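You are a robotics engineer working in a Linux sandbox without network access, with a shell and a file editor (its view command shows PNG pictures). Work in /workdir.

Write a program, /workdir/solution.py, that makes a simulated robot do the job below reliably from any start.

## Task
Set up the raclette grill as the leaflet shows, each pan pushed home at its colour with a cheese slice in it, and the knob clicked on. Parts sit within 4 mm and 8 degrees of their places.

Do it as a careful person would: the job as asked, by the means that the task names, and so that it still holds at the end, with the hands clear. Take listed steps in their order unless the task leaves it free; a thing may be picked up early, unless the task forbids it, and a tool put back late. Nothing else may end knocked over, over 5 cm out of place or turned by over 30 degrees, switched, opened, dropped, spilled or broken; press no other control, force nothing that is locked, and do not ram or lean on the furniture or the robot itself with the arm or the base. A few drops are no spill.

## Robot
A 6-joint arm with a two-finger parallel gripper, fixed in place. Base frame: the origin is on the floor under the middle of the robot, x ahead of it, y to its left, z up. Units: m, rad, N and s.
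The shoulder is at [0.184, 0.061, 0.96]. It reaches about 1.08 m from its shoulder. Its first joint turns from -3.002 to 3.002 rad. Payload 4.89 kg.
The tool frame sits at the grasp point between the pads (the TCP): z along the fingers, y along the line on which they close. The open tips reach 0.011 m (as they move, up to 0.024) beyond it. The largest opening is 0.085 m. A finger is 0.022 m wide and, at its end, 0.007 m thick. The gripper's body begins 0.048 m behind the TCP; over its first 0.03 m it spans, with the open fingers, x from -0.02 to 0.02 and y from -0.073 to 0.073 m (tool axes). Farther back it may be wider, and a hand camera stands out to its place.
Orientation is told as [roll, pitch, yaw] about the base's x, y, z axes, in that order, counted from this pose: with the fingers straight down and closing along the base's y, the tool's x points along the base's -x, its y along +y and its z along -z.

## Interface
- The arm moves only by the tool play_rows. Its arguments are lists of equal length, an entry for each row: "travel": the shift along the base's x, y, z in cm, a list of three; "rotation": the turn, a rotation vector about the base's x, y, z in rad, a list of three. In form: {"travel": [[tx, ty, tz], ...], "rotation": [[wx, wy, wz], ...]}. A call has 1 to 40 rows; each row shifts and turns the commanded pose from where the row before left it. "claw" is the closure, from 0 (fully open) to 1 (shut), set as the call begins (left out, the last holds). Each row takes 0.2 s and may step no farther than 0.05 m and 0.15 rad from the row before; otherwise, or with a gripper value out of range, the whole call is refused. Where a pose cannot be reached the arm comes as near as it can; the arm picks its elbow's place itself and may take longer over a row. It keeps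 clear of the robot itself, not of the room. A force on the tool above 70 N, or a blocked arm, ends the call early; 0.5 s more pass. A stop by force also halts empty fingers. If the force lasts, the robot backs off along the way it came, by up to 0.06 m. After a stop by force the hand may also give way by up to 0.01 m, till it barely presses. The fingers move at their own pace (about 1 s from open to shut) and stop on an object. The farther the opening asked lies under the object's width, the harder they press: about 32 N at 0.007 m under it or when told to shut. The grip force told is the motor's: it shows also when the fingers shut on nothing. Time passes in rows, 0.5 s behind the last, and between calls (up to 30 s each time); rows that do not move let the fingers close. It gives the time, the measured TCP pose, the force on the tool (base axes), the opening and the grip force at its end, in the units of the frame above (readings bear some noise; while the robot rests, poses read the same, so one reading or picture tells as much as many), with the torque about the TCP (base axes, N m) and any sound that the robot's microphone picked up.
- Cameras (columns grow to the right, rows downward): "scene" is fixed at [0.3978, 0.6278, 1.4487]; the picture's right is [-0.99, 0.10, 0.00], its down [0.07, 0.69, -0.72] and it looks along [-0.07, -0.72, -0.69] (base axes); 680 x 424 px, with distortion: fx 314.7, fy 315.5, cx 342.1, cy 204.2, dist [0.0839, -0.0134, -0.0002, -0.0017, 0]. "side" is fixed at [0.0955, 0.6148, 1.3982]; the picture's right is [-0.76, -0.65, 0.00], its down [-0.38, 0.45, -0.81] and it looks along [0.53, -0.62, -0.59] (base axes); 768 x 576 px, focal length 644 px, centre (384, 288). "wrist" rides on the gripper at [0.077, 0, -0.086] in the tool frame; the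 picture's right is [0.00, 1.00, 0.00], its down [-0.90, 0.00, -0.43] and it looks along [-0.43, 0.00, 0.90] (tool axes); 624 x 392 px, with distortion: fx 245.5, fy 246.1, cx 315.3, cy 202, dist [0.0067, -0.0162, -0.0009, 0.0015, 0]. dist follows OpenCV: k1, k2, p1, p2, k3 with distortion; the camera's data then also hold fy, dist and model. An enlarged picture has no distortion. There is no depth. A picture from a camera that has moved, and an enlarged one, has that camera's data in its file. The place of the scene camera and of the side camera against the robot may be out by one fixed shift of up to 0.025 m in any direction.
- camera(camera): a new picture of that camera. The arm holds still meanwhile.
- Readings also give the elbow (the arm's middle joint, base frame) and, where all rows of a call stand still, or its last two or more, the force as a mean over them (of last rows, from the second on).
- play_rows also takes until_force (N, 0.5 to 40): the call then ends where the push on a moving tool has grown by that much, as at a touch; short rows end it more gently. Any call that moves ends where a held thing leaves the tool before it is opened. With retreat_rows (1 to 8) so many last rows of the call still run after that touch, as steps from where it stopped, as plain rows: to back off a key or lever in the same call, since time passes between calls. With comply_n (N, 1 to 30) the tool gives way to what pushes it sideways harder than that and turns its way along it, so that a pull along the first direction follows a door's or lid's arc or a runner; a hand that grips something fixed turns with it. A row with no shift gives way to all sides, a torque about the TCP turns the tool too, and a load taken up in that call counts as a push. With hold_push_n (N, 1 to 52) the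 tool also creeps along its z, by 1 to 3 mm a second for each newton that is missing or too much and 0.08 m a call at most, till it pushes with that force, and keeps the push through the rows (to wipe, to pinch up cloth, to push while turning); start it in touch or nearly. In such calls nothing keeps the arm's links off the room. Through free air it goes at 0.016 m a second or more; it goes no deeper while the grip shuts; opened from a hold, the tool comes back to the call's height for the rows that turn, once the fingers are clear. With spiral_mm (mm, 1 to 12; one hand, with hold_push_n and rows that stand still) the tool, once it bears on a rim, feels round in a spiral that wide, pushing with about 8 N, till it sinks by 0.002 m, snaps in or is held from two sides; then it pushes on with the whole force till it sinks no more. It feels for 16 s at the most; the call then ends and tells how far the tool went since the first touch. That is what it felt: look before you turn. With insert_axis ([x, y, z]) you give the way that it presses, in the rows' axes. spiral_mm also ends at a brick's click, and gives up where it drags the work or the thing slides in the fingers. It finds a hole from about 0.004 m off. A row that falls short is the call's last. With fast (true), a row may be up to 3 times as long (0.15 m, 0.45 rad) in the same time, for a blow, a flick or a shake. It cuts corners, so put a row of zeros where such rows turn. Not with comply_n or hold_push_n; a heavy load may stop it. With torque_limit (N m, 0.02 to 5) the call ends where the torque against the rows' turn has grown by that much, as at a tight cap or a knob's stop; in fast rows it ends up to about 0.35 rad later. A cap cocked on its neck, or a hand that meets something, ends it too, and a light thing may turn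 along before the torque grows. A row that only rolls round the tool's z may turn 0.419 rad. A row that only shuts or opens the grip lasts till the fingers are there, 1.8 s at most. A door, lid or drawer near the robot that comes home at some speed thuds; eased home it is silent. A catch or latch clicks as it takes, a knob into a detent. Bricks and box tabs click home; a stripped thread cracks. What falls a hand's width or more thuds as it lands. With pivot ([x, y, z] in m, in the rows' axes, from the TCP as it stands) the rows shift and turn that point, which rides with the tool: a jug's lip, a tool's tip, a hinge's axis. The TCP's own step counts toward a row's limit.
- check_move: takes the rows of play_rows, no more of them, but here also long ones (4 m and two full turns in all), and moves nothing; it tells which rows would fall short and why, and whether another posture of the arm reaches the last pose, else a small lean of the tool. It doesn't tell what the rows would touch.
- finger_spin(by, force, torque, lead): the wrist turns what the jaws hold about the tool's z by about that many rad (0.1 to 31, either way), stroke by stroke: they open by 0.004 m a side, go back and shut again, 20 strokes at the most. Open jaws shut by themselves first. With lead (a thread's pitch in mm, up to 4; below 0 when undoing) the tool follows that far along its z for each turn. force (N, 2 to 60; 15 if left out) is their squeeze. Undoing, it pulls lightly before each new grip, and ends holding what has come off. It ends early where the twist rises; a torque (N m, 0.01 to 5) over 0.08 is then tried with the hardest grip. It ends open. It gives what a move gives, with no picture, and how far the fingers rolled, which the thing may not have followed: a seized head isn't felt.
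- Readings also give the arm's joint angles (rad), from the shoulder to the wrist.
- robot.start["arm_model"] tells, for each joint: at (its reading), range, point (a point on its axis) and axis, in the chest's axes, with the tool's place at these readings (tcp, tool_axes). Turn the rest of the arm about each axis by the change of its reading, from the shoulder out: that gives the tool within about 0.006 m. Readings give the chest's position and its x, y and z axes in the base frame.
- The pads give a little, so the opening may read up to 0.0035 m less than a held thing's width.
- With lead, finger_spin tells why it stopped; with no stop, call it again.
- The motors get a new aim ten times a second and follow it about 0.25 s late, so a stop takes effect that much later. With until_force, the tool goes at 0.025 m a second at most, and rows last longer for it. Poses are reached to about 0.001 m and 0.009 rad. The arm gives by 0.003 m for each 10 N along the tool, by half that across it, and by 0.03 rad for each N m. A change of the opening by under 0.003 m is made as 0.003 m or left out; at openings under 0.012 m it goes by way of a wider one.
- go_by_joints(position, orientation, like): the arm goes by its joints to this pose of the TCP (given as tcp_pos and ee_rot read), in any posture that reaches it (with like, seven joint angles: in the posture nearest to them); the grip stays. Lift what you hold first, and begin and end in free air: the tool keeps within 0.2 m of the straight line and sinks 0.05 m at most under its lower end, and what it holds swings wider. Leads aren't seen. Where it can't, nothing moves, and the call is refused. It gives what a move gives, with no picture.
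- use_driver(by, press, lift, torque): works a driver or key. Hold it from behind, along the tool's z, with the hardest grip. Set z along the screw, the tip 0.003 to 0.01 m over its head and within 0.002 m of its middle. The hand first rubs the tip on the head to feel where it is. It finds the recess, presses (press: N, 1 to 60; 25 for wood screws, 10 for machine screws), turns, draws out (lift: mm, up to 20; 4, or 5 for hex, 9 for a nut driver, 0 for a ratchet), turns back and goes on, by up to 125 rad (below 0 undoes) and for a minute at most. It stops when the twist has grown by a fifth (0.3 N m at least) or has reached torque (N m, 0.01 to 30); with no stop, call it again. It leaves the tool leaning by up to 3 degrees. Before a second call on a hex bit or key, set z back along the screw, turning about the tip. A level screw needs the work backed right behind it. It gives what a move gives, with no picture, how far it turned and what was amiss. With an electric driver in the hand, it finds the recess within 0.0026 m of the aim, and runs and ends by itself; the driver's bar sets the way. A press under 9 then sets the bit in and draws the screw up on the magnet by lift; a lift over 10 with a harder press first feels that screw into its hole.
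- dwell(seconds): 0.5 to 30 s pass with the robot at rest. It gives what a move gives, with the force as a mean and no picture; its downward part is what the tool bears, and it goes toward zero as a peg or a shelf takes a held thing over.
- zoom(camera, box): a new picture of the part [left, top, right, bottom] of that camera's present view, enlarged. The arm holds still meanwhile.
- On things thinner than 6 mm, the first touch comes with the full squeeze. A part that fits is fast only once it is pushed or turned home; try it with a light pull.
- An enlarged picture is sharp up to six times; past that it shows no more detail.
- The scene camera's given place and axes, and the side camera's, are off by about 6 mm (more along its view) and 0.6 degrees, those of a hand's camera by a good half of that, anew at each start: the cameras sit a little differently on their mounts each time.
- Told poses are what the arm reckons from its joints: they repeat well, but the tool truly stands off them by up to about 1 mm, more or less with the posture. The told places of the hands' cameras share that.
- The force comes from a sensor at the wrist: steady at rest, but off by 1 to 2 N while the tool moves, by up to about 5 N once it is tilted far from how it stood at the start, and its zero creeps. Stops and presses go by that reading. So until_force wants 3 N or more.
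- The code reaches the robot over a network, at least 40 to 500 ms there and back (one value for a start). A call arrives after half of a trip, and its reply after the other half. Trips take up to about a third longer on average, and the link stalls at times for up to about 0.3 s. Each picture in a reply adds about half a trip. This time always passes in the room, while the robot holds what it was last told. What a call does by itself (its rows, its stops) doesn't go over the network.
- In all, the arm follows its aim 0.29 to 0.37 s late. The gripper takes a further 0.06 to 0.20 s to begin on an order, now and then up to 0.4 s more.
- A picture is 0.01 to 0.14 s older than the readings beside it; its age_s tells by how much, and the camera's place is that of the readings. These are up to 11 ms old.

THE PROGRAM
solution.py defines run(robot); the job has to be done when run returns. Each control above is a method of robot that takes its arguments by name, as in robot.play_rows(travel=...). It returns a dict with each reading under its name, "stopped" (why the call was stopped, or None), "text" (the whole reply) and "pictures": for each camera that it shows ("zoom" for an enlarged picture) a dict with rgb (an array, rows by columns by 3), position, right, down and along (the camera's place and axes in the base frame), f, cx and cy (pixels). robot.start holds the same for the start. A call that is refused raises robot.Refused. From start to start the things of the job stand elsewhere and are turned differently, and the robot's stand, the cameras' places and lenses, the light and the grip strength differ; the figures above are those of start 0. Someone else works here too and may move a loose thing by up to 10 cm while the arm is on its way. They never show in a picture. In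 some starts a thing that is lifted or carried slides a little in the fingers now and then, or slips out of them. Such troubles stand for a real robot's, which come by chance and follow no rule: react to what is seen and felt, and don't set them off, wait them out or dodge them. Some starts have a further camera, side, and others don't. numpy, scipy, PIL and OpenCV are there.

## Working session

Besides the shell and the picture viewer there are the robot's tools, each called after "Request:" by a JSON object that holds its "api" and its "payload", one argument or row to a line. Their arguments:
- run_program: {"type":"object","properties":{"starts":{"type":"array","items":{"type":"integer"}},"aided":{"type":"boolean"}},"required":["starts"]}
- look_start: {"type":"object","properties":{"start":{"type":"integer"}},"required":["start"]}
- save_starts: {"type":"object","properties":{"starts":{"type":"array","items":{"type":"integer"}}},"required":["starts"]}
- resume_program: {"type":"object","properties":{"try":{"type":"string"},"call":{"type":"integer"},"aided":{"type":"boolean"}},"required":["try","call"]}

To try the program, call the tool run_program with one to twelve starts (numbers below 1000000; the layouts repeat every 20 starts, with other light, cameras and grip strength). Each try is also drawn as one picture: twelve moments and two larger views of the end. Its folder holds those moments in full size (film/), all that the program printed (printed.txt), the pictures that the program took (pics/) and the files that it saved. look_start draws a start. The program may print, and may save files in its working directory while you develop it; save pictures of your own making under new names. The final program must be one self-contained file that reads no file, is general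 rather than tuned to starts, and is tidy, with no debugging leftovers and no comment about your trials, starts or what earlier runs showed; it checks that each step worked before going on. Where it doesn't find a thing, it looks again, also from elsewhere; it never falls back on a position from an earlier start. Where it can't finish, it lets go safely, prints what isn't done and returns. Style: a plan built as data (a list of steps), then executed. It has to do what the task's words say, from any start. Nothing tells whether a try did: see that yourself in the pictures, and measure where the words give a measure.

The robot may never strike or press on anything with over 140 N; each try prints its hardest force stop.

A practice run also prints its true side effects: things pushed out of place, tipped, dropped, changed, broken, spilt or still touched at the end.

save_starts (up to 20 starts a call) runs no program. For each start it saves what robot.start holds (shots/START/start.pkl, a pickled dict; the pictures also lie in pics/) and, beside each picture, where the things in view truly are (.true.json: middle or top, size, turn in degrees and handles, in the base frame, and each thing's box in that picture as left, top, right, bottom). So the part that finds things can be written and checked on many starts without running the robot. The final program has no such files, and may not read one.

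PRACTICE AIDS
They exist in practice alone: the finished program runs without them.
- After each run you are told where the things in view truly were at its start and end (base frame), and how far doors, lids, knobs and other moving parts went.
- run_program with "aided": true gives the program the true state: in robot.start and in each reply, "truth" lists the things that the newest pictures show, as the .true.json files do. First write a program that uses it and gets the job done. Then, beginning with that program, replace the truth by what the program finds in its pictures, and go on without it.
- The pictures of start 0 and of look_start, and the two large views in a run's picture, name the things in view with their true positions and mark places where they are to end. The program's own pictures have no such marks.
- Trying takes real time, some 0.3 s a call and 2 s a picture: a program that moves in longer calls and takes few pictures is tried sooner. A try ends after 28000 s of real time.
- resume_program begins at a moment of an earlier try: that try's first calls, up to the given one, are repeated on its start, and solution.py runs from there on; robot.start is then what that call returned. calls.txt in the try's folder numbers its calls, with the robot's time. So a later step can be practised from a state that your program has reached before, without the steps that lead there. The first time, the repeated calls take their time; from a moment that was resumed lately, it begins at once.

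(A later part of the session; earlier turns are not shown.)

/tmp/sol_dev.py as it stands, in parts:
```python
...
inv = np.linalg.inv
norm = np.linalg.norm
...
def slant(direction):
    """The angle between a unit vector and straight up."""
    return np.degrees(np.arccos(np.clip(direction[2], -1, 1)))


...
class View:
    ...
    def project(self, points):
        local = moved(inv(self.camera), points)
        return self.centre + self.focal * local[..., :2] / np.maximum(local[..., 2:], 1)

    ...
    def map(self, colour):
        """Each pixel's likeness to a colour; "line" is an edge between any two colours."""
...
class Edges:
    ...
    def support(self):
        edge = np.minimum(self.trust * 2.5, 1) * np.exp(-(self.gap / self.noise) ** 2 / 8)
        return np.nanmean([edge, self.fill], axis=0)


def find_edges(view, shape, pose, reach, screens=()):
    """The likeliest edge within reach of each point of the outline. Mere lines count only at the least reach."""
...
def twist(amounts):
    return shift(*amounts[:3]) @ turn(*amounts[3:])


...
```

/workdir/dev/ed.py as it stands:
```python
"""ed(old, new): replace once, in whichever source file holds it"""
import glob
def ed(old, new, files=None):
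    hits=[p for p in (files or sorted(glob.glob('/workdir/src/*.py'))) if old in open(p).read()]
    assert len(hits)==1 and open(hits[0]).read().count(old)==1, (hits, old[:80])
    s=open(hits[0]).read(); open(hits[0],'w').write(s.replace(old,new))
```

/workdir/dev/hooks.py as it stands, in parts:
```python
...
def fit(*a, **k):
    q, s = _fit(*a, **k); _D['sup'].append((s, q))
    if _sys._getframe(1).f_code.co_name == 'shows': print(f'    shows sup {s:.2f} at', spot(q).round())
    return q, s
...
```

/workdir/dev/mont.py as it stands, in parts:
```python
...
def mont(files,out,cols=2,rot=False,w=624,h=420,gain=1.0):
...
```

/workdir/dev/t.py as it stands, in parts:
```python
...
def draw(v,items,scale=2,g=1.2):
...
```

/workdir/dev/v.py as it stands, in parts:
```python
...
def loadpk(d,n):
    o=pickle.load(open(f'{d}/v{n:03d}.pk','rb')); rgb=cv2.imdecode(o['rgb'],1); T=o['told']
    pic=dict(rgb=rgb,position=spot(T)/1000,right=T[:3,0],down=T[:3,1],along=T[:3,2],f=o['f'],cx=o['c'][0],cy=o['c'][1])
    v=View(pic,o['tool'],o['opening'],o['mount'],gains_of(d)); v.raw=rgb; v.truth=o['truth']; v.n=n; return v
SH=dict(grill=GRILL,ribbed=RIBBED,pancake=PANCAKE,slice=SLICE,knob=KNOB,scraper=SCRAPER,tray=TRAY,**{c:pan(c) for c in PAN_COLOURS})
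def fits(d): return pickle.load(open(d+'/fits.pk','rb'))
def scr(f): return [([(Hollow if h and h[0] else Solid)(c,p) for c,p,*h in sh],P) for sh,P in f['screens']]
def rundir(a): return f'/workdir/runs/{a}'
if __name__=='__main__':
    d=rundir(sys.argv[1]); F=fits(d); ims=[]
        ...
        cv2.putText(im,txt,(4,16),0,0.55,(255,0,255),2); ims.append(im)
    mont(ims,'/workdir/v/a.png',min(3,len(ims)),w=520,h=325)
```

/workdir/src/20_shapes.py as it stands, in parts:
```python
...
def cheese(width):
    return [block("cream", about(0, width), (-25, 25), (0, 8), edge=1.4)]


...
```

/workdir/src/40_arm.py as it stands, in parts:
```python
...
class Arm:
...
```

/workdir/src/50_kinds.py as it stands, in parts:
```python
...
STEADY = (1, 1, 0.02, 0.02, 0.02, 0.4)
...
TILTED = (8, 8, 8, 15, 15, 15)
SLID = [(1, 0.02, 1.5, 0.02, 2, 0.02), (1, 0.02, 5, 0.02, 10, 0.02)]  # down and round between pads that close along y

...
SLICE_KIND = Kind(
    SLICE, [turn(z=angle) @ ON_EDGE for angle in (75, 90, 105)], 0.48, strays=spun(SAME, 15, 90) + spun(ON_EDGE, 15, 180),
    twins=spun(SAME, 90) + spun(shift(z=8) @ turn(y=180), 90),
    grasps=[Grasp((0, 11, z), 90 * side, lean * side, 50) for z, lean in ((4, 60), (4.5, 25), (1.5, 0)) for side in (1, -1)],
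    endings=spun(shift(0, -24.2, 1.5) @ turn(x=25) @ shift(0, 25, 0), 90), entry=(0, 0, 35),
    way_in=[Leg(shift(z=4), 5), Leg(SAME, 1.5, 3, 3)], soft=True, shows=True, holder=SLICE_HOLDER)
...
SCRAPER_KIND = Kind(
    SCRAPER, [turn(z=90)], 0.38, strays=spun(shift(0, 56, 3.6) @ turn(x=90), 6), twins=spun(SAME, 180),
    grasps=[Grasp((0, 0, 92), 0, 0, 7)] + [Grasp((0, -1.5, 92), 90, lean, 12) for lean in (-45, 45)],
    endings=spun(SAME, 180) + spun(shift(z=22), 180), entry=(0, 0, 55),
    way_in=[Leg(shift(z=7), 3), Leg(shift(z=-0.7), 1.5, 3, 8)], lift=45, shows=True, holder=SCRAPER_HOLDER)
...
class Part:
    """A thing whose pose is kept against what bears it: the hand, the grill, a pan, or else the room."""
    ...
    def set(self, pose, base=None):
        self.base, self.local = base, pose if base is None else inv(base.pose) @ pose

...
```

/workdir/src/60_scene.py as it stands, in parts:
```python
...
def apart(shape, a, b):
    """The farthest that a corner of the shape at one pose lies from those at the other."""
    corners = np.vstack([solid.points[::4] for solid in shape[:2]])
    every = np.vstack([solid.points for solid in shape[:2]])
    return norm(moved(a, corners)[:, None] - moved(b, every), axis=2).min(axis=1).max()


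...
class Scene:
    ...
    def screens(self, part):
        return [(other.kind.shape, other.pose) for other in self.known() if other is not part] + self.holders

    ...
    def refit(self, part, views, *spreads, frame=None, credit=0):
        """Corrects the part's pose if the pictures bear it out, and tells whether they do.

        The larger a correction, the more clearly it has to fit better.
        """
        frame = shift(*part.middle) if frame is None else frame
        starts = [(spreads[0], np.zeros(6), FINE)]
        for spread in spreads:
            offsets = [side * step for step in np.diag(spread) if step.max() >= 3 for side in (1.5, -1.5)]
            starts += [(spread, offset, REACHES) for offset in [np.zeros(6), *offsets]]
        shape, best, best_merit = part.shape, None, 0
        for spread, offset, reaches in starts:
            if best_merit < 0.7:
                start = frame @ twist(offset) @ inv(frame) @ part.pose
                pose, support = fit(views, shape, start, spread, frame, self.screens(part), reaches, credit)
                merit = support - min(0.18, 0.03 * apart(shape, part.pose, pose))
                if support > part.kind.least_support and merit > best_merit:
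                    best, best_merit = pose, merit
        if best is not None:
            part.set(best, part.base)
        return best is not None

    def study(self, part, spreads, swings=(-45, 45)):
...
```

Request:
{"api": "run_program", "payload": {
  "starts": [0,4,7,8,11,15],
  "aided": true
}}

```text
start 0: the program ran to its end; ended at 1869 s after 1134 calls; force stops 0; side effects: none; picture: runs/022_start0/film.png
truly, at the start (base frame, m): raclette grill middle [0.597, -0.009, 0.784], turned -89.0 degrees; red raclette pan middle [0.479, 0.275, 0.755], turned 0.0 degrees; yellow raclette pan middle [0.558, 0.275, 0.755], turned 0.0 degrees; green raclette pan middle [0.637, 0.275, 0.755], turned 0.0 degrees; blue raclette pan middle [0.716, 0.275, 0.755], turned 0.0 degrees; raclette slice middle [0.493, 0.397, 0.771], turned -90.0 degrees; raclette slice middle [0.703, 0.397, 0.771], turned -90.0 degrees; raclette slice middle [0.563, 0.397, 0.771], turned -90.0 degrees; raclette slice middle [0.633, 0.397, 0.771], turned -90.0 degrees; ribbed plate middle [0.648, -0.3, 0.76], turned -90.0 degrees; pancake plate middle [0.511, -0.3, 0.76], turned -90.0 degrees; cheese scraper middle [0.662, -0.423, 0.802], turned -90.0 degrees; cheese scraper middle [0.606, -0.423, 0.802], turned -90.0 degrees; cheese scraper middle [0.55, -0.423, 0.802], turned -90.0 degrees; cheese scraper middle [0.494, -0.423, 0.802], turned -90.0 degrees; heat knob middle [0.723, -0.42, 0.756], turned -90.0 degrees
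truly, at the end (base frame, m): raclette grill middle [0.596, -0.009, 0.784], turned -89.0 degrees; red raclette pan middle [0.56, 0.092, 0.769], turned -89.0 degrees; yellow raclette pan middle [0.561, 0.024, 0.769], turned -89.0 degrees; green raclette pan middle [0.562, -0.045, 0.769], turned -89.0 degrees; blue raclette pan middle [0.563, -0.114, 0.769], turned -89.0 degrees; raclette slice middle [0.597, -0.114, 0.768], turned -180.0 degrees; raclette slice middle [0.591, 0.096, 0.768], turned -179.0 degrees; raclette slice middle [0.596, -0.044, 0.768], turned -179.0 degrees; raclette slice middle [0.596, 0.025, 0.768], turned -177.0 degrees; ribbed plate middle [0.595, 0.062, 0.828], turned -89.0 degrees; pancake plate middle [0.599, -0.078, 0.828], turned -89.0 degrees; cheese scraper middle [0.552, 0.145, 0.836], turned 1.0 degrees; cheese scraper middle [0.579, 0.145, 0.836], turned 1.0 degrees; cheese scraper middle [0.606, 0.146, 0.836], turned 1.0 degrees; cheese scraper middle [0.633, 0.146, 0.836], turned 1.0 degrees; heat knob middle [0.584, -0.164, 0.829], turned -114.0 degrees

start 4: the program ran to its end; ended at 2614 s after 1749 calls; force stops 0; side effects: none; picture: runs/022_start4/film.png
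truly, at the start (base frame, m): raclette grill middle [0.617, 0.047, 0.784], turned -85.0 degrees; red raclette pan middle [0.529, 0.325, 0.755], turned 0.0 degrees; yellow raclette pan middle [0.608, 0.325, 0.755], turned 0.0 degrees; green raclette pan middle [0.687, 0.325, 0.755], turned 0.0 degrees; blue raclette pan middle [0.766, 0.325, 0.755], turned 0.0 degrees; raclette slice middle [0.543, 0.447, 0.771], turned -90.0 degrees; raclette slice middle [0.753, 0.447, 0.771], turned -90.0 degrees; raclette slice middle [0.613, 0.447, 0.771], turned -90.0 degrees; raclette slice middle [0.683, 0.447, 0.771], turned -90.0 degrees; ribbed plate middle [0.716, -0.288, 0.76], turned 11.0 degrees; pancake plate middle [0.558, -0.261, 0.76], turned -89.0 degrees; cheese scraper middle [0.712, -0.38, 0.802], turned -89.0 degrees; cheese scraper middle [0.656, -0.381, 0.802], turned -89.0 degrees; cheese scraper middle [0.6, -0.383, 0.802], turned -89.0 degrees; cheese scraper middle [0.544, -0.384, 0.802], turned -89.0 degrees; heat knob middle [0.773, -0.375, 0.756], turned -89.0 degrees
truly, at the end (base frame, m): raclette grill middle [0.617, 0.047, 0.784], turned -85.0 degrees; red raclette pan middle [0.572, 0.148, 0.769], turned -85.0 degrees; yellow raclette pan middle [0.578, 0.079, 0.769], turned -85.0 degrees; green raclette pan middle [0.584, 0.01, 0.769], turned -85.0 degrees; blue raclette pan middle [0.589, -0.059, 0.769], turned -85.0 degrees; raclette slice middle [0.624, -0.055, 0.768], turned -84.0 degrees; raclette slice middle [0.604, 0.15, 0.768], turned -175.0 degrees; raclette slice middle [0.618, 0.014, 0.768], turned -177.0 degrees; raclette slice middle [0.614, 0.083, 0.768], turned -174.0 degrees; ribbed plate middle [0.634, 0.04, 0.833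], turned -66.0 degrees; pancake plate middle [0.56, -0.26, 0.76], turned -87.0 degrees; cheese scraper middle [0.562, 0.199, 0.836], turned 5.0 degrees; cheese scraper middle [0.589, 0.201, 0.836], turned 6.0 degrees; cheese scraper middle [0.561, -0.286, 0.755], turned 160.0 degrees; cheese scraper middle [0.643, 0.206, 0.836], turned 5.0 degrees; heat knob middle [0.676, -0.21, 0.756], turned -86.0 degrees

start 7: the program ran to its end; ended at 1880 s after 1016 calls; force stops 0; side effects: none; picture: runs/022_start7/film.png
truly, at the start (base frame, m): raclette grill middle [0.553, 0.19, 0.784], turned -90.0 degrees; red raclette pan middle [0.428, 0.461, 0.755], turned 0.0 degrees; yellow raclette pan middle [0.507, 0.461, 0.755], turned 0.0 degrees; green raclette pan middle [0.586, 0.462, 0.755], turned 0.0 degrees; blue raclette pan middle [0.665, 0.462, 0.755], turned 0.0 degrees; raclette slice middle [0.441, 0.583, 0.771], turned -90.0 degrees; raclette slice middle [0.651, 0.584, 0.771], turned -90.0 degrees; raclette slice middle [0.511, 0.584, 0.771], turned -90.0 degrees; raclette slice middle [0.581, 0.584, 0.771], turned -90.0 degrees; ribbed plate middle [0.593, -0.112, 0.76], turned -88.0 degrees; pancake plate middle [0.456, -0.117, 0.76], turned -88.0 degrees; cheese scraper middle [0.612, -0.234, 0.802], turned -88.0 degrees; cheese scraper middle [0.556, -0.236, 0.802], turned -88.0 degrees; cheese scraper middle [0.5, -0.239, 0.802], turned -88.0 degrees; cheese scraper middle [0.444, -0.241, 0.802], turned -88.0 degrees; heat knob middle [0.677, -0.243, 0.756], turned -2.0 degrees
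truly, at the end (base frame, m): raclette grill middle [0.553, 0.19, 0.784], turned -90.0 degrees; red raclette pan middle [0.517, 0.293, 0.769], turned -90.0 degrees; yellow raclette pan middle [0.517, 0.225, 0.769], turned -90.0 degrees; green raclette pan middle [0.518, 0.155, 0.769], turned -91.0 degrees; blue raclette pan middle [0.518, 0.086, 0.769], turned -90.0 degrees; raclette slice middle [0.554, 0.085, 0.768], turned -90.0 degrees; raclette slice middle [0.554, 0.293, 0.768], turned 178.0 degrees; raclette slice middle [0.552, 0.223, 0.768], turned 179.0 degrees; ribbed plate middle [0.554, 0.259, 0.828], turned -90.0 degrees; pancake plate middle [0.554, 0.12, 0.828], turned -90.0 degrees; cheese scraper middle [0.512, 0.344, 0.836], turned 0.0 degrees; cheese scraper middle [0.539, 0.345, 0.836], turned 0.0 degrees; cheese scraper middle [0.566, 0.344, 0.836], turned 0.0 degrees; cheese scraper middle [0.593, 0.344, 0.836], turned 0.0 degrees; heat knob middle [0.538, 0.035, 0.829], turned 27.0 degrees; walnut tray middle [0.544, -0.149, 0.755], turned -88.0 degrees

start 8: the program ran to its end; ended at 1670 s after 1074 calls; force stops 0; side effects: none; picture: runs/022_start8/film.png
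truly, at the start (base frame, m): raclette grill middle [0.551, 0.196, 0.784], turned -84.0 degrees; red raclette pan middle [0.48, 0.475, 0.755], turned 0.0 degrees; yellow raclette pan middle [0.559, 0.475, 0.755], turned 0.0 degrees; green raclette pan middle [0.638, 0.474, 0.755], turned 0.0 degrees; blue raclette pan middle [0.717, 0.474, 0.755], turned 0.0 degrees; raclette slice middle [0.493, 0.597, 0.771], turned -90.0 degrees; raclette slice middle [0.703, 0.597, 0.771], turned -90.0 degrees; raclette slice middle [0.563, 0.597, 0.771], turned -90.0 degrees; raclette slice middle [0.633, 0.597, 0.771], turned -90.0 degrees; ribbed plate middle [0.648, -0.1, 0.76], turned -90.0 degrees; pancake plate middle [0.511, -0.1, 0.76], turned -90.0 degrees; cheese scraper middle [0.662, -0.223, 0.802], turned -90.0 degrees; cheese scraper middle [0.606, -0.223, 0.802], turned -90.0 degrees; cheese scraper middle [0.55, -0.223, 0.802], turned -90.0 degrees; cheese scraper middle [0.494, -0.223, 0.802], turned -90.0 degrees; heat knob middle [0.723, -0.22, 0.756], turned -90.0 degrees
truly, at the end (base frame, m): raclette grill middle [0.551, 0.196, 0.784], turned -84.0 degrees; red raclette pan middle [0.505, 0.295, 0.769], turned -84.0 degrees; yellow raclette pan middle [0.512, 0.226, 0.769], turned -84.0 degrees; green raclette pan middle [0.519, 0.158, 0.769], turned -84.0 degrees; blue raclette pan middle [0.527, 0.089, 0.769], turned -84.0 degrees; raclette slice middle [0.561, 0.092, 0.768], turned 96.0 degrees; raclette slice middle [0.537, 0.299, 0.768], turned -173.0 degrees; raclette slice middle [0.553, 0.163, 0.768], turned -174.0 degrees; raclette slice middle [0.548, 0.229, 0.768], turned -174.0 degrees; ribbed plate middle [0.544, 0.266, 0.828],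 turned -84.0 degrees; pancake plate middle [0.559, 0.127, 0.828], turned -84.0 degrees; cheese scraper middle [0.493, 0.346, 0.836], turned 6.0 degrees; cheese scraper middle [0.52, 0.347, 0.836], turned 6.0 degrees; cheese scraper middle [0.583, -0.153, 0.749], turned -4.0 degrees; cheese scraper middle [0.574, 0.355, 0.836], turned 6.0 degrees; heat knob middle [0.553, 0.04, 0.829], turned -80.0 degrees

start 11: the program ran to its end; ended at 2918 s after 1730 calls; force stops 0; side effects: none; picture: runs/022_start11/film.png
truly, at the start (base frame, m): raclette grill middle [0.653, 0.09, 0.784], turned -90.0 degrees; red raclette pan middle [0.52, 0.381, 0.755], turned -3.0 degrees; yellow raclette pan middle [0.599, 0.377, 0.755], turned -3.0 degrees; green raclette pan middle [0.678, 0.372, 0.755], turned -3.0 degrees; blue raclette pan middle [0.756, 0.368, 0.755], turned -3.0 degrees; raclette slice middle [0.54, 0.502, 0.771], turned -93.0 degrees; raclette slice middle [0.75, 0.491, 0.771], turned -93.0 degrees; raclette slice middle [0.61, 0.498, 0.771], turned -93.0 degrees; raclette slice middle [0.68, 0.495, 0.771], turned -93.0 degrees; ribbed plate middle [0.698, -0.2, 0.76], turned -90.0 degrees; pancake plate middle [0.561, -0.2, 0.76], turned -90.0 degrees; cheese scraper middle [0.712, -0.323, 0.802], turned -90.0 degrees; cheese scraper middle [0.656, -0.323, 0.802], turned -90.0 degrees; cheese scraper middle [0.6, -0.323, 0.802], turned -90.0 degrees; cheese scraper middle [0.544, -0.323, 0.802], turned -90.0 degrees; heat knob middle [0.773, -0.32, 0.756], turned -90.0 degrees
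truly, at the end (base frame, m): raclette grill middle [0.653, 0.09, 0.784], turned -90.0 degrees; red raclette pan middle [0.616, 0.195, 0.769], turned -90.0 degrees; yellow raclette pan middle [0.616, 0.126, 0.769], turned -90.0 degrees; green raclette pan middle [0.616, 0.056, 0.769], turned -90.0 degrees; blue raclette pan middle [0.616, -0.012, 0.769], turned -90.0 degrees; raclette slice middle [0.651, -0.013, 0.768], turned -91.0 degrees; raclette slice middle [0.648, 0.195, 0.768], turned 179.0 degrees; raclette slice middle [0.653, 0.057, 0.768], turned -179.0 degrees; raclette slice middle [0.652, 0.125, 0.768], turned 179.0 degrees; ribbed plate middle [0.654, 0.158, 0.828], turned -90.0 degrees; pancake plate middle [0.654, 0.021, 0.828], turned -90.0 degrees; cheese scraper middle [0.714, -0.325, 0.779], turned 90.0 degrees; cheese scraper middle [0.632, -0.35, 0.76], turned 90.0 degrees; cheese scraper middle [0.62, -0.215, 0.749], turned 13.0 degrees; cheese scraper middle [0.544, -0.339, 0.778], turned 84.0 degrees; heat knob middle [0.638, -0.065, 0.829], turned -116.0 degrees

start 15: the program ran to its end; ended at 1934 s after 992 calls; force stops 0; side effects: none; picture: runs/022_start15/film.png
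truly, at the start (base frame, m): raclette grill middle [0.577, 0.153, 0.784], turned -90.0 degrees; red raclette pan middle [0.48, 0.425, 0.755], turned 0.0 degrees; yellow raclette pan middle [0.559, 0.425, 0.755], turned 0.0 degrees; green raclette pan middle [0.638, 0.424, 0.755], turned 0.0 degrees; blue raclette pan middle [0.717, 0.424, 0.755], turned 0.0 degrees; raclette slice middle [0.493, 0.547, 0.771], turned -90.0 degrees; raclette slice middle [0.703, 0.547, 0.771], turned -90.0 degrees; raclette slice middle [0.563, 0.547, 0.771], turned -90.0 degrees; raclette slice middle [0.633, 0.547, 0.771], turned -90.0 degrees; ribbed plate middle [0.648, -0.15, 0.76], turned -90.0 degrees; pancake plate middle [0.511, -0.15, 0.76], turned -90.0 degrees; cheese scraper middle [0.662, -0.273, 0.802], turned -90.0 degrees; cheese scraper middle [0.606, -0.273, 0.802], turned -90.0 degrees; cheese scraper middle [0.55, -0.273, 0.802], turned -90.0 degrees; cheese scraper middle [0.494, -0.273, 0.802], turned -90.0 degrees; heat knob middle [0.723, -0.27, 0.756], turned -90.0 degrees
truly, at the end (base frame, m): raclette grill middle [0.577, 0.153, 0.784], turned -90.0 degrees; red raclette pan middle [0.54, 0.256, 0.769], turned -89.0 degrees; yellow raclette pan middle [0.54, 0.188, 0.769], turned -90.0 degrees; green raclette pan middle [0.541, 0.118, 0.769], turned -90.0 degrees; blue raclette pan middle [0.541, 0.049, 0.769], turned -90.0 degrees; raclette slice middle [0.576, 0.05, 0.768], turned -89.0 degrees; raclette slice middle [0.577, 0.257, 0.768], turned -179.0 degrees; raclette slice middle [0.575, 0.119, 0.768], turned 179.0 degrees; raclette slice middle [0.576, 0.188, 0.768], turned -179.0 degrees; ribbed plate middle [0.577, 0.224, 0.828], turned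 -90.0 degrees; pancake plate middle [0.578, 0.083, 0.828], turned -90.0 degrees; cheese scraper middle [0.536, 0.307, 0.836], turned 0.0 degrees; cheese scraper middle [0.562, 0.309, 0.836], turned 0.0 degrees; cheese scraper middle [0.589, 0.307, 0.836], turned 0.0 degrees; cheese scraper middle [0.615, 0.31, 0.836], turned 0.0 degrees; heat knob middle [0.563, -0.002, 0.829], turned -161.0 degrees
```

```bash
cd /workdir/runs; for d in 022*; do echo "== $d"; grep -v '^$' $d/printed.txt | grep -E "DROP|^To |^Not|Error|^end|left the tool" | sed 's/^To //; s/ *DROP/DROP/' | cut -c1-110 | uniq -c | sed 's/^ *//'; done
```

```text
== 022_start0
1 DROP cheese slice 6 / 15 [588. 364. 831.]
1 lay a slice in the green pan: it slipped out of the fingers.
1 DROP red pan 2 / 23 [480. 274. 804.]
1 push the red pan home: it slipped out of the fingers.
1 lay a slice in the red pan: the fingers missed the cheese slice.
1       ! 810s stopped stopped in row 1: the held thing left the tool; the commanded pose is now the measured on
1 lay a slice in the red pan: the cheese slice is no longer in the fingers.
4 lay a slice in the red pan: there is no way to grip the cheese slice.
1 DROP ribbed plate 17 / 20 [602.  12. 879.]
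1 set the ribbed plate on: it slipped out of the fingers.
1 DROP knob 11 / 17 [ 642. -271.  875.]
1 click the knob on: it slipped out of the fingers.
1 DROP scraper 6 / 33 [ 550. -423.  986.]
1 stand scraper 2 in its slot: it slipped out of the fingers.
1 Not done: lay a slice in the red pan.
1 end 1869.4 cpu 121.179342916 
== 022_start11
1 DROP cheese slice 6 / 15 [633. 466. 832.]
1 lay a slice in the green pan: it slipped out of the fingers.
1 DROP red pan 2 / 23 [522. 381. 806.]
1 push the red pan home: it slipped out of the fingers.
5 lay a slice in the red pan: there is no way to grip the cheese slice.
1 DROP ribbed plate 17 / 20 [658. 111. 880.]
1 set the ribbed plate on: it slipped out of the fingers.
1 DROP knob 11 / 17 [ 694. -170.  876.]
1 click the knob on: it slipped out of the fingers.
2 stand scraper 1 in its slot: the scraper does not go in.
5 stand scraper 1 in its slot: there is no way to grip the scraper.
1 DROP scraper 5 / 29 [ 602. -300.  938.]
1 stand scraper 2 in its slot: it slipped out of the fingers.
6 stand scraper 2 in its slot: there is no way to grip the scraper.
1 stand scraper 3 in its slot: the scraper does not go in.
6 stand scraper 3 in its slot: the scraper is not where it was.
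1 stand scraper 4 in its slot: the scraper does not go in.
6 stand scraper 4 in its slot: there is no way to grip the scraper.
1 Not done: lay a slice in the red pan.
1 Not done: stand scraper 1 in its slot.
1 Not done: stand scraper 2 in its slot.
1 Not done: stand scraper 3 in its slot.
1 Not done: stand scraper 4 in its slot.
1 end 2917.8 cpu 334.539719938 
== 022_start15
1 DROP cheese slice 6 / 15 [588. 515. 832.]
1 lay a slice in the green pan: it slipped out of the fingers.
1 DROP red pan 2 / 22 [479. 425. 805.]
1 push the red pan home: it slipped out of the fingers.
1 DROP ribbed plate 17 / 21 [589. 152. 879.]
1 set the ribbed plate on: it slipped out of the fingers.
1 DROP knob 12 / 18 [ 624. -105.  876.]
1 click the knob on: it slipped out of the fingers.
1 DROP scraper 6 / 34 [ 548. -273.  987.]
1 stand scraper 2 in its slot: it slipped out of the fingers.
1 end 1934.0 cpu 96.660881963 
== 022_start4
1       ! 234s stopped stopped in row 1: the held thing left the tool; the commanded pose is now the measured on
1 DROP cheese slice 6 / 15 [638. 416. 832.]
1 lay a slice in the green pan: it slipped out of the fingers.
1 DROP red pan 2 / 23 [529. 325. 830.]
1 push the red pan home: it slipped out of the fingers.
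5 lay a slice in the red pan: there is no way to grip the cheese slice.
1 DROP ribbed plate 17 / 21 [623.  35. 880.]
1 set the ribbed plate on: it slipped out of the fingers.
6 set the ribbed plate on: the ribbed plate is not where it was.
7 set the pancake plate on: the pancake plate does not go in.
1 DROP knob 12 / 18 [ 676. -210.  876.]
1 click the knob on: it slipped out of the fingers.
6 click the knob on: there is no way to grip the knob.
1 DROP scraper 5 / 30 [ 600. -357.  927.]
1 stand scraper 2 in its slot: it slipped out of the fingers.
6 stand scraper 2 in its slot: there is no way to grip the scraper.
1 Not done: lay a slice in the red pan.
1 Not done: set the ribbed plate on.
1 Not done: set the pancake plate on.
1 Not done: click the knob on.
1 Not done: stand scraper 2 in its slot.
1 end 2614.0 cpu 147.767112432 
== 022_start7
1 DROP cheese slice 6 / 15 [538. 551. 832.]
1 lay a slice in the green pan: it slipped out of the fingers.
1 DROP red pan 2 / 22 [430. 461. 806.]
1 push the red pan home: it slipped out of the fingers.
1 DROP ribbed plate 17 / 20 [560. 210. 879.]
1 set the ribbed plate on: it slipped out of the fingers.
1 DROP knob 12 / 18 [592. -73. 876.]
1 click the knob on: it slipped out of the fingers.
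1 DROP scraper 6 / 34 [ 501. -240.  987.]
1 stand scraper 2 in its slot: it slipped out of the fingers.
1 end 1879.4 cpu 124.90990495 
== 022_start8
1 DROP cheese slice 6 / 15 [589. 565. 832.]
1 lay a slice in the green pan: it slipped out of the fingers.
1 DROP red pan 2 / 22 [479. 474. 830.]
1 push the red pan home: it slipped out of the fingers.
5 lay a slice in the red pan: there is no way to grip the cheese slice.
1 DROP ribbed plate 17 / 21 [563. 196. 879.]
1 set the ribbed plate on: it slipped out of the fingers.
1 DROP knob 12 / 18 [617. -61. 876.]
1 click the knob on: it slipped out of the fingers.
1 DROP scraper 6 / 33 [ 548. -223.  987.]
1 stand scraper 2 in its slot: it slipped out of the fingers.
6 stand scraper 2 in its slot: there is no way to grip the scraper.
1 Not done: lay a slice in the red pan.
1 Not done: stand scraper 2 in its slot.
1 end 1669.8 cpu 110.455257002 
```

```bash
cd /workdir/runs; grep -v '^$' 022_start11/printed.txt | sed -n '/stand scraper 1 in its slot try 1/,/stand scraper 1 in its slot try 3/p' | cut -c1-190 | head -50; grep "mount" 022_start11/printed.txt | cut -c1-120; grep -v '^$' 022_start11/printed.txt | grep -A14 "set the ribbed plate on try 2" | cut -c1-170
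```

```text
[1371s] stand scraper 1 in its slot try 1
    choose 0 pick [ 543. -323.  862.  -90.    0.    0.] put [693. 246. 897.   0.   0.  -0.] 16
    fit take scraper v[138] sup 0.59->0.59#5 d [-0.2 -0.3 -0. ] [-0.  -0.  -0.2] err [-1.1 -0.   0.1] yaw -0.0 tilt 0.0/1
    weight 0.2 op 6.8 g 39.5
    fit holds scraper v[139] sup 0.34->0.51#6 d [-10.6   0.   -2.6] [ -0.  -12.5   0. ] err [10.6 -0.6  2.8] yaw -0.1 tilt 13.1/1
    fit put grill v[140] sup 0.78 d [ 0.1 -0.2  0. ] [ 0.   0.  -0.1] err [0.2 0.5 0.2] yaw -0.0 tilt 0.0/0
    move 3/4N TOUCH short [ 0.5 -0.4 32.6] F [0.1, -0.4, 2.3] op 6.8 g 39.8
    fit holds scraper v[141] sup 0.50 d [-0.3  0.  -0.2] [-0.  -0.2 -0. ] err [11.   0.   0.1] yaw -0.0 tilt 0.4/12
    fit put grill v[142] sup 0.82 d [0.1 0.  0. ] [0. 0. 0.] err [0.3 0.5 0.2] yaw -0.0 tilt 0.0/0
    move 3/4N TOUCH short [-0.3 -0.4 33. ] F [0.1, -0.3, 1.5] op 6.8 g 39.6
    fit holds scraper v[143] sup 0.50 d [-0.2  0.  -0. ] [-0.  -0.2 -0. ] err [11.5 -0.4  0.5] yaw 0.5 tilt 0.6/12
    fit put grill v[144] sup 0.81 d [ 0.1 -0.   0. ] [ 0.  0. -0.] err [0.3 0.5 0.2] yaw -0.1 tilt 0.0/0
    move 3/4N TOUCH short [ 0.5 -0.1 32.7] F [0.1, 0.2, 1.6] op 6.8 g 39.1
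    fit holds scraper v[145] sup 0.45->0.46#1 d [0.2 0.  0.1] [-0.   0.3 -0. ] err [10.9 -0.2  0.5] yaw 0.3 tilt 0.4/13
    fit put grill v[146] sup 0.82 d [0.2 0.1 0. ] [0. 0. 0.] err [0.5 0.6 0.2] yaw -0.0 tilt 0.0/0
    move 3/4N TOUCH short [-0.3 -0.1 24.8] F [-0.4, 0.7, 1.2] op 6.8 g 39.5
    fit holds scraper v[147] sup 0.52 d [-0.2 -0.  -0.2] [ 0.  -0.2 -0. ] err [12.   0.2  0.4] yaw 0.3 tilt 0.5/14
    fit put grill v[148] sup 0.81 d [-0.  -0.1  0. ] [ 0. -0. -0.] err [0.5 0.5 0.2] yaw -0.0 tilt 0.0/0
    move 3/4N TOUCH short [-0.7 -0.8 25. ] F [-0.2, -1.9, 0.8] op 6.8 g 39.7
    fit holds scraper v[149] sup 0.51 d [-0.1  0.  -0. ] [-0.  -0.1 -0. ] err [11.7  0.4  0.3] yaw -0.1 tilt 0.4/14
    fit put grill v[150] sup 0.80 d [-0.1  0.   0. ] [ 0. -0.  0.] err [0.4 0.5 0.2] yaw 0.0 tilt 0.0/0
    move 3/4N TOUCH short [-0.2  0.2 15. ] F [-1.0, 0.0, 0.6] op 6.8 g 39.8
To stand scraper 1 in its slot: the scraper does not go in.
    fit holds scraper v[151] sup 0.45->0.45#1 d [ 0.1  0.  -0.1] [-0.   0.2 -0. ] err [13.2 -0.7 -0.5] yaw -0.1 tilt 0.4/17
    UNDONE [-151.1 -568.5  -34. ] [ 0.  0. 90.]
[1502s] stand scraper 1 in its slot try 2
    fit study grill v[152, 153] sup 0.66->0.66#4 d [-0.3  0.1 -0. ] [-0.  0. -0.] err [0.1 0.6 0.2] yaw -0.0 tilt 0.0/0
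    fit study scraper v[154, 155] sup 0.14->0.38#16 d [ 1.3 14.  -3.4] [ 7.1 -1.8 -2. ] err [ 0.2  0.  -3.3] yaw -1.9 tilt 7.3/16
    choose 0 pick [ 542. -316.  859.  -92.    2.    7.] put [694. 246. 897.  -0.   0.  -0.] 16
    fit take scraper v[156] sup 0.39 d [-0.4 -0.1  0. ] [0.  0.  0.2] err [-0.3 -0.1 -3.3] yaw -1.8 tilt 7.3/16
    weight -0.6 op 6.8 g 39.6
    fit holds scraper v[157] sup 0.36->0.45#6 d [-11.5   0.   -1.4] [ -0.  -13.8  -0. ] err [12.3 -0.4 -1.8] yaw -0.1 tilt 13.8/9
    fit put grill v[158] sup 0.80 d [-0. -0.  0.] [ 0.  0. -0.] err [0.1 0.5 0.2] yaw -0.1 tilt 0.0/0
    move 3/4N TOUCH short [ 0.4 -0.1 19.4] F [0.3, -0.3, 1.1] op 6.8 g 39.7
    fit holds scraper v[159] sup 0.42->0.44#1 d [ 0.1  0.  -0. ] [-0.   0.2 -0. ] err [11.7 -0.5 -5. ] yaw 0.1 tilt 0.1/23
    fit put grill v[160] sup 0.79 d [ 0.1 -0.1  0. ] [ 0. -0. -0.] err [0.2 0.5 0.2] yaw -0.1 tilt 0.0/0
    move 3/4N TOUCH short [ 0.6 -0.2 19.5] F [0.5, -0.6, 1.0] op 6.8 g 39.4
    fit holds scraper v[161] sup 0.43 d [-0.3  0.  -0.1] [-0.  -0.2 -0. ] err [12.3  0.2 -4.4] yaw 0.1 tilt 0.6/23
    fit put grill v[162] sup 0.79 d [0.2 0.  0. ] [ 0.  0. -0.] err [0.4 0.5 0.2] yaw -0.1 tilt 0.0/0
    move 3/4N TOUCH short [ 0.2 -0.3 18.5] F [-0.3, -0.2, 1.4] op 6.8 g 40.2
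    fit holds scraper v[163] sup 0.43 d [-0.2 -0.  -0.1] [ 0.  -0.2 -0. ] err [12.3  0.4 -4.7] yaw 0.1 tilt 0.3/24
    fit put grill v[164] sup 0.77 d [0. 0. 0.] [0. 0. 0.] err [0.4 0.5 0.2] yaw -0.1 tilt 0.0/0
    move 3/4N TOUCH short [ 0.2 -0.1 20.4] F [0.9, 0.0, 1.8] op 6.8 g 39.6
    fit holds scraper v[165] sup 0.44 d [-0.3  0.  -0.2] [-0.  -0.3 -0. ] err [12.6 -0.4 -4.5] yaw -0.4 tilt 0.7/24
    fit put grill v[166] sup 0.80 d [ 0. -0.  0.] [ 0. -0.  0.] err [0.4 0.5 0.2] yaw -0.1 tilt 0.0/0
    move 3/4N TOUCH short [-0.3 -1.  19.7] F [0.3, -1.0, 1.6] op 6.8 g 39.3
    fit holds scraper v[167] sup 0.44->0.44#1 d [-0.1  0.  -0.1] [-0.  -0.1 -0. ] err [12.4 -0.5 -4.6] yaw 0.1 tilt 0.1/25
    fit put grill v[168] sup 0.78 d [-0.  0.  0.] [ 0. -0. -0.] err [0.4 0.5 0.2] yaw -0.1 tilt 0.0/0
    move 3/4N TOUCH short [-0.6  0.5 19.9] F [0.5, -0.5, 1.1] op 6.8 g 39.3
To stand scraper 1 in its slot: the scraper does not go in.
[85s] mount [-0.5 -0.1 -1.1] [-0.2  0.  -0. ] grill [653.   90.5 740.1] -90.0 trays [(array([640., 411., 740.]), np.floa
[973s] set the ribbed plate on try 2
    fit study grill v[97, 98] sup 0.63 d [ 0.1 -0.3 -0. ] [-0.  0.  0.] err [-0.3  0.3  0.2] yaw -0.1 tilt 0.0/0
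    FAIL study ribbed v[99, 100] sup 0.26(max 0.35) d [0. 0. 0.] [-0.  0.  0.] err [-13.9  -0.5  47.3] yaw -0.2 tilt 0.3/0
    FAIL study ribbed v[101, 102] sup 0.27(max 0.36) d [0. 0. 0.] [-0.  0.  0.] err [-13.9  -0.5  47.3] yaw -0.2 tilt 0.3/0
    candidates ribbed plate v[103, 104] [(0.33, [707.0, 113.0, 819.0], 0), (0.32, [707.0, 113.0, 819.0], 0), (0.28, [746.0, 126.0, 740.0], 0)] truth [([0.672, 0.112, 0.83
    FAIL study ribbed v[105, 106] sup 0.29(max 0.34) d [0. 0. 0.] [-0. -0. -0.] err [35.   1.1 -0.1] yaw 0.1 tilt 0.0/0
    FAIL study ribbed v[107, 108] sup 0.24(max 0.31) d [0. 0. 0.] [-0.  0. -0.] err [34.5  1.2 -0.1] yaw 0.2 tilt 0.0/0
    candidates ribbed plate v[109, 110] [(0.25, [735.0, 91.0, 740.0], 0), (0.24, [735.0, 91.0, 740.0], 0), (0.23, [734.0, 148.0, 740.0], 0)] truth [([0.672, 0.112, 0.833]
    candidates ribbed plate v[111, 112] [(0.65, [673.0, 114.0, 819.0], 0), (0.55, [673.0, 114.0, 819.0], 0), (0.31, [649.0, 24.0, 819.0], 0)] truth [([0.672, 0.112, 0.833
    fit study ribbed v[113, 114] sup 0.58 d [-0.3  0.2  0.3] [-0.  -0.  -0.1] err [0.8 1.8 0.1] yaw 0.2 tilt 0.0/0
    choose 0 pick [718. 114. 855. -90.   0.  -0.] put [698. 159. 850. -90.   0.  -0.] 16
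    fit take ribbed v[115] sup 0.59 d [-0.5  0.6 -0. ] [0.  0.  0.2] err [0.3 2.4 0.1] yaw 0.4 tilt 0.0/0
    weight 2.4 op 12.0 g 40.1
    fit put grill v[116] sup 0.89 d [ 0.2 -0.3  0. ] [0. 0. 0.] err [-0.1 -0.   0.2] yaw -0.1 tilt 0.0/0
    move 1.5/3N TOUCH short [-0.8  0.3  1.2] F [-0.1, -0.3, -1.9] op 12.0 g 40.2
```

```bash
cd /workdir/dev; export OMP_NUM_THREADS=1; cat > /tmp/c.py <<'E'
from v import *
ims=[]
for d,n in [a.split(':') for a in sys.argv[1:]]:
    v=loadpk(f'/workdir/runs/{d}',int(n)); f=[f for f in fits(f'/workdir/runs/{d}') if int(n) in f['v']][0]
    im=draw(v,[],1)
    for P,r in ((f['prior'],24),):
        e=find_edges(v,SH[f['name']],P,1,[v.hand])
        for p,su in zip(v.project(e.points),e.support()): cv2.circle(im,tuple(np.int32(p*16)),r,(0,int(255*su),int(255*(1-su))),-1,cv2.LINE_AA,4)
    cv2.putText(im,f"{d}:{n}",(4,16),0,0.55,(255,0,255),2); ims.append(im)
mont(ims,'/workdir/v/a.png',3,w=624,h=392)
E
grep -h "holds scraper" ../runs/022_start{0,7,15}/printed.txt | cut -c1-140
PYTHONPATH=$PYTHONPATH:/workdir/dev python /tmp/c.py 022_start11:139 022_start11:138 022_start11:141 020_start12:95 020_start17:79 020_start1:80
```

```text
    fit holds scraper v[153] sup 0.63->0.63#1 d [-0. -0. -0.] [ 0. -0. -0.] err [ 0.7  0.4 -0.8] yaw -0.3 tilt 0.2/0
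    fit holds scraper v[169] sup 0.63 d [ 0. -0.  0.] [ 0. -0. -0.] err [0.4 0.3 0.3] yaw 0.2 tilt 0.3/0
    fit holds scraper v[174] sup 0.70 d [-0.1 -0.   0. ] [ 0.  -0.2 -0. ] err [ 0.4 -0.4 -0.9] yaw -0.1 tilt 0.3/0
    fit holds scraper v[179] sup 0.68 d [-0.1 -0.  -0.1] [ 0.  0. -0.] err [ 0.8  0.3 -0.9] yaw -0.2 tilt 0.1/0
    fit holds scraper v[135] sup 0.76 d [-0.1 -0.   0.6] [ 0.  -0.3 -0. ] err [1.7 0.1 0.2] yaw -0.3 tilt 0.2/0
    fit holds scraper v[151] sup 0.69 d [-0.1 -0.   0.6] [ 0.  -0.4 -0. ] err [ 0.8 -0.  -0.4] yaw -0.1 tilt 0.3/0
    fit holds scraper v[156] sup 0.69 d [-0.3 -0.   0.4] [ 0.  -0.4 -0. ] err [ 1.   0.5 -0.2] yaw 0.5 tilt 0.4/0
    fit holds scraper v[161] sup 0.73 d [-0.4 -0.   0.3] [ 0.  -0.4 -0. ] err [ 1.5 -0.2  0.2] yaw -0.1 tilt 0.7/0
    fit holds scraper v[123] sup 0.82 d [-0.1 -0.   0. ] [ 0. -0. -0.] err [-0.2 -0.4  0.2] yaw -0.1 tilt 0.1/0
    fit holds scraper v[145] sup 0.79 d [ 0.3 -0.  -0.2] [ 0.   0.3 -0. ] err [-0.9 -0.4 -0.1] yaw 0.1 tilt 0.2/1
    fit holds scraper v[150] sup 0.77 d [-0.2 -0.   0.1] [ 0.  -0.3 -0. ] err [ 0.5 -0.6  0.4] yaw 0.3 tilt 0.5/1
    fit holds scraper v[155] sup 0.79 d [-0.1 -0.  -0. ] [ 0.  -0.1 -0. ] err [-0.1 -0.8  0.8] yaw -0.0 tilt 0.2/0
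```

View /workdir/v/a.png

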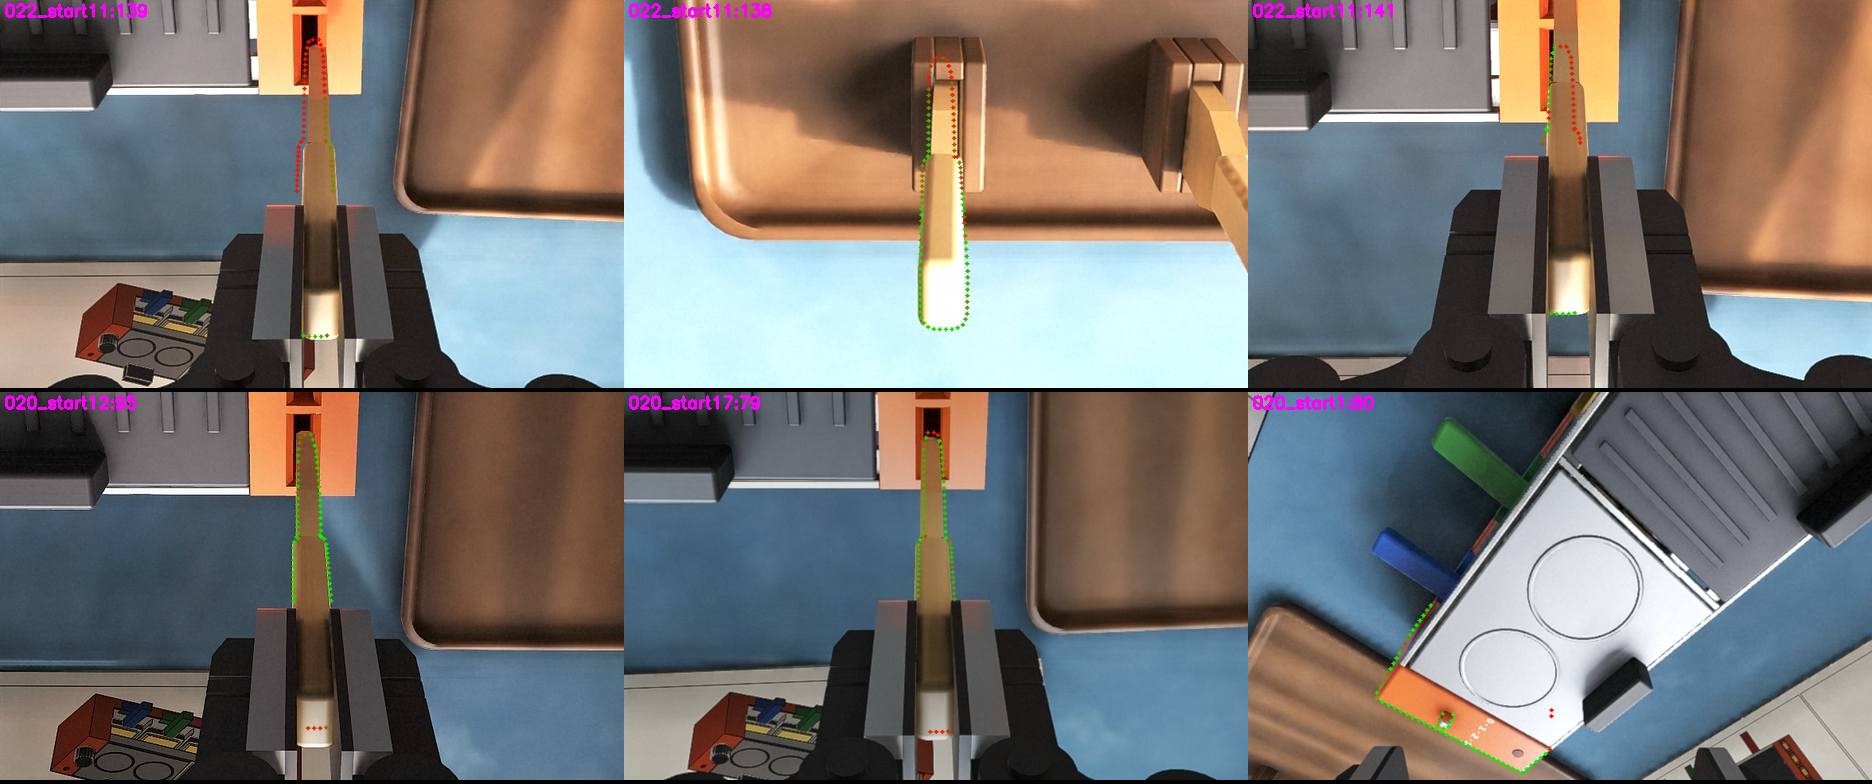

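```bash
cd /workdir/dev; export OMP_NUM_THREADS=1; export PYTHONPATH=$PYTHONPATH:/workdir/dev; python - <<'E'
from ed import ed
ed("SLID = [(1, 0.02, 1.5, 0.02, 2, 0.02), (1, 0.02, 5, 0.02, 10, 0.02)]","SLID = [(1, 0.7, 1.5, 0.02, 2, 0.02), (1, 0.7, 5, 0.02, 10, 0.02)]")
ed("""        shape, best, best_merit = part.shape, None, 0
        for spread, offset, reaches in starts:
            if best_merit < 0.7:
                start = frame @ twist(offset) @ inv(frame) @ part.pose
                pose, support = fit(views, shape, start, spread, frame, self.screens(part), reaches, credit)
                merit = support - min(0.18, 0.03 * apart(shape, part.pose, pose))
                if support > part.kind.least_support and merit > best_merit:
                    best, best_merit = pose, merit
        if best is not None:
            part.set(best, part.base)
        return best is not None
""","""        shape, fits = part.shape, []
        for spread, offset, reaches in starts:
            start = frame @ twist(offset) @ inv(frame) @ part.pose
            pose, support = fit(views, shape, start, spread, frame, self.screens(part), reaches, credit)
            fits.append((support - min(0.18, 0.03 * apart(shape, part.pose, pose)), support, pose))
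            if fits[-1][0] > 0.7:
                break
        _, support, pose = max(fits, key=lambda item: item[0])
        if support > part.kind.least_support:
            part.set(pose, part.base)
        return support > part.kind.least_support
""")
E
cat > /tmp/h.py <<'E'
"""replay first in-hand fits"""
from v import *
from multiprocessing import Pool
class A: pass
KIND=dict(slice=SLICE_KIND,scraper=SCRAPER_KIND)
def one(a):
    d,f=a; V=[loadpk(d,n) for n in f['v']]; k=copy.copy(KIND[f['name']]); S_=scr(f)
    sc=Scene(A()); sc.screens=lambda p: S_; p=Part('s',k); p.set(f['prior']); a=Arm.__new__(Arm); a.pose=V[0].tool
    if k.soft: k.shape=cheese(V[0].opening)
    T=[t for v in V for t in v.truth if f['name'] in t['name']]
    if not T: return None
    t=min(T,key=lambda t:norm(1000*np.array(t['centre'])-p.middle)); c=1000*np.array(t['centre'])
    def err(): 
        s=slant(p.pose[:3,2]); return round(float(norm(p.middle-c)),1), round(float(min(abs(s-t['tilt']),abs(180-s-t['tilt']))),1)
    e0=err(); ok=sc.refit(p,V,*SLID,frame=a.pads,credit=10); s=fit(V,k.shape,p.pose,STEADY,None,S_,(),10)[1]
    return (f['name'],d.split('/')[-1].replace('_start','/')+':'+str(f['v'][0]),bool(ok),round(float(s),2),e0,err())
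if __name__=='__main__':
    J=[]
    for d in sorted(glob.glob('/workdir/runs/02[0-9]*')):
        F=fits(d); J+=[(d,f) for g,f in zip(F,F[1:]) if f['who']=='holds' and g['who'] in ('take','fetch') and f['name'] in KIND]
    with Pool(2) as P: R=[r for r in P.map(one,J,4) if r]
    for k in KIND:
        A_=[r for r in R if r[0]==k and r[4][0]<20]; E=np.array([r[5] for r in A_]); E0=np.array([r[4] for r in A_])
        print(k,len(E),'prior med/90',np.percentile(E0,[50,90],axis=0).T.ravel(),'after',np.percentile(E,[50,90],axis=0).T.ravel(),'sup',np.percentile([r[3] for r in A_],[0,10,50]))
        for r in A_:
            if not r[2] or r[5][0]>2.3 or r[5][1]>2.5 or r[4][0]>2.5: print('  ',*r[1:])
        print('  gone:',[r[1:4] for r in R if r[0]==k and r[4][0]>=20])
E
python /tmp/h.py
```

```text
slice 82 prior med/90 [0.9  1.8  0.1  1.74] after [1.   1.49 0.2  0.7 ] sup [0.79 0.9  0.94]
   020/10:28 True 0.79 (7.1, 0.0) (1.9, 0.2)
   020/16:49 True 0.83 (2.1, 0.2) (2.4, 0.8)
   020/2:75 True 0.89 (2.7, 1.9) (1.6, 1.6)
  gone: [('020/16:17', False, 0.08), ('020/2:42', False, 0.11), ('020/2:53', False, 0.08), ('020/2:64', False, 0.11), ('022/0:28', False, 0.13), ('022/0:84', False, 0.1), ('022/11:28', False, 0.15), ('022/15:28', False, 0.13), ('022/4:28', False, 0.13), ('022/7:28', False, 0.14), ('022/8:28', False, 0.13)]
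scraper 66 prior med/90 [1.   2.   0.2  0.45] after [1.15 1.85 0.3  0.5 ] sup [0.38 0.66 0.78]
   022/11:157 True 0.6 (3.3, 8.5) (3.4, 8.4)
   022/11:223 True 0.38 (5.1, 0.4) (4.7, 0.1)
   022/4:236 True 0.8 (5.0, 0.3) (5.0, 0.2)
  gone: []
```

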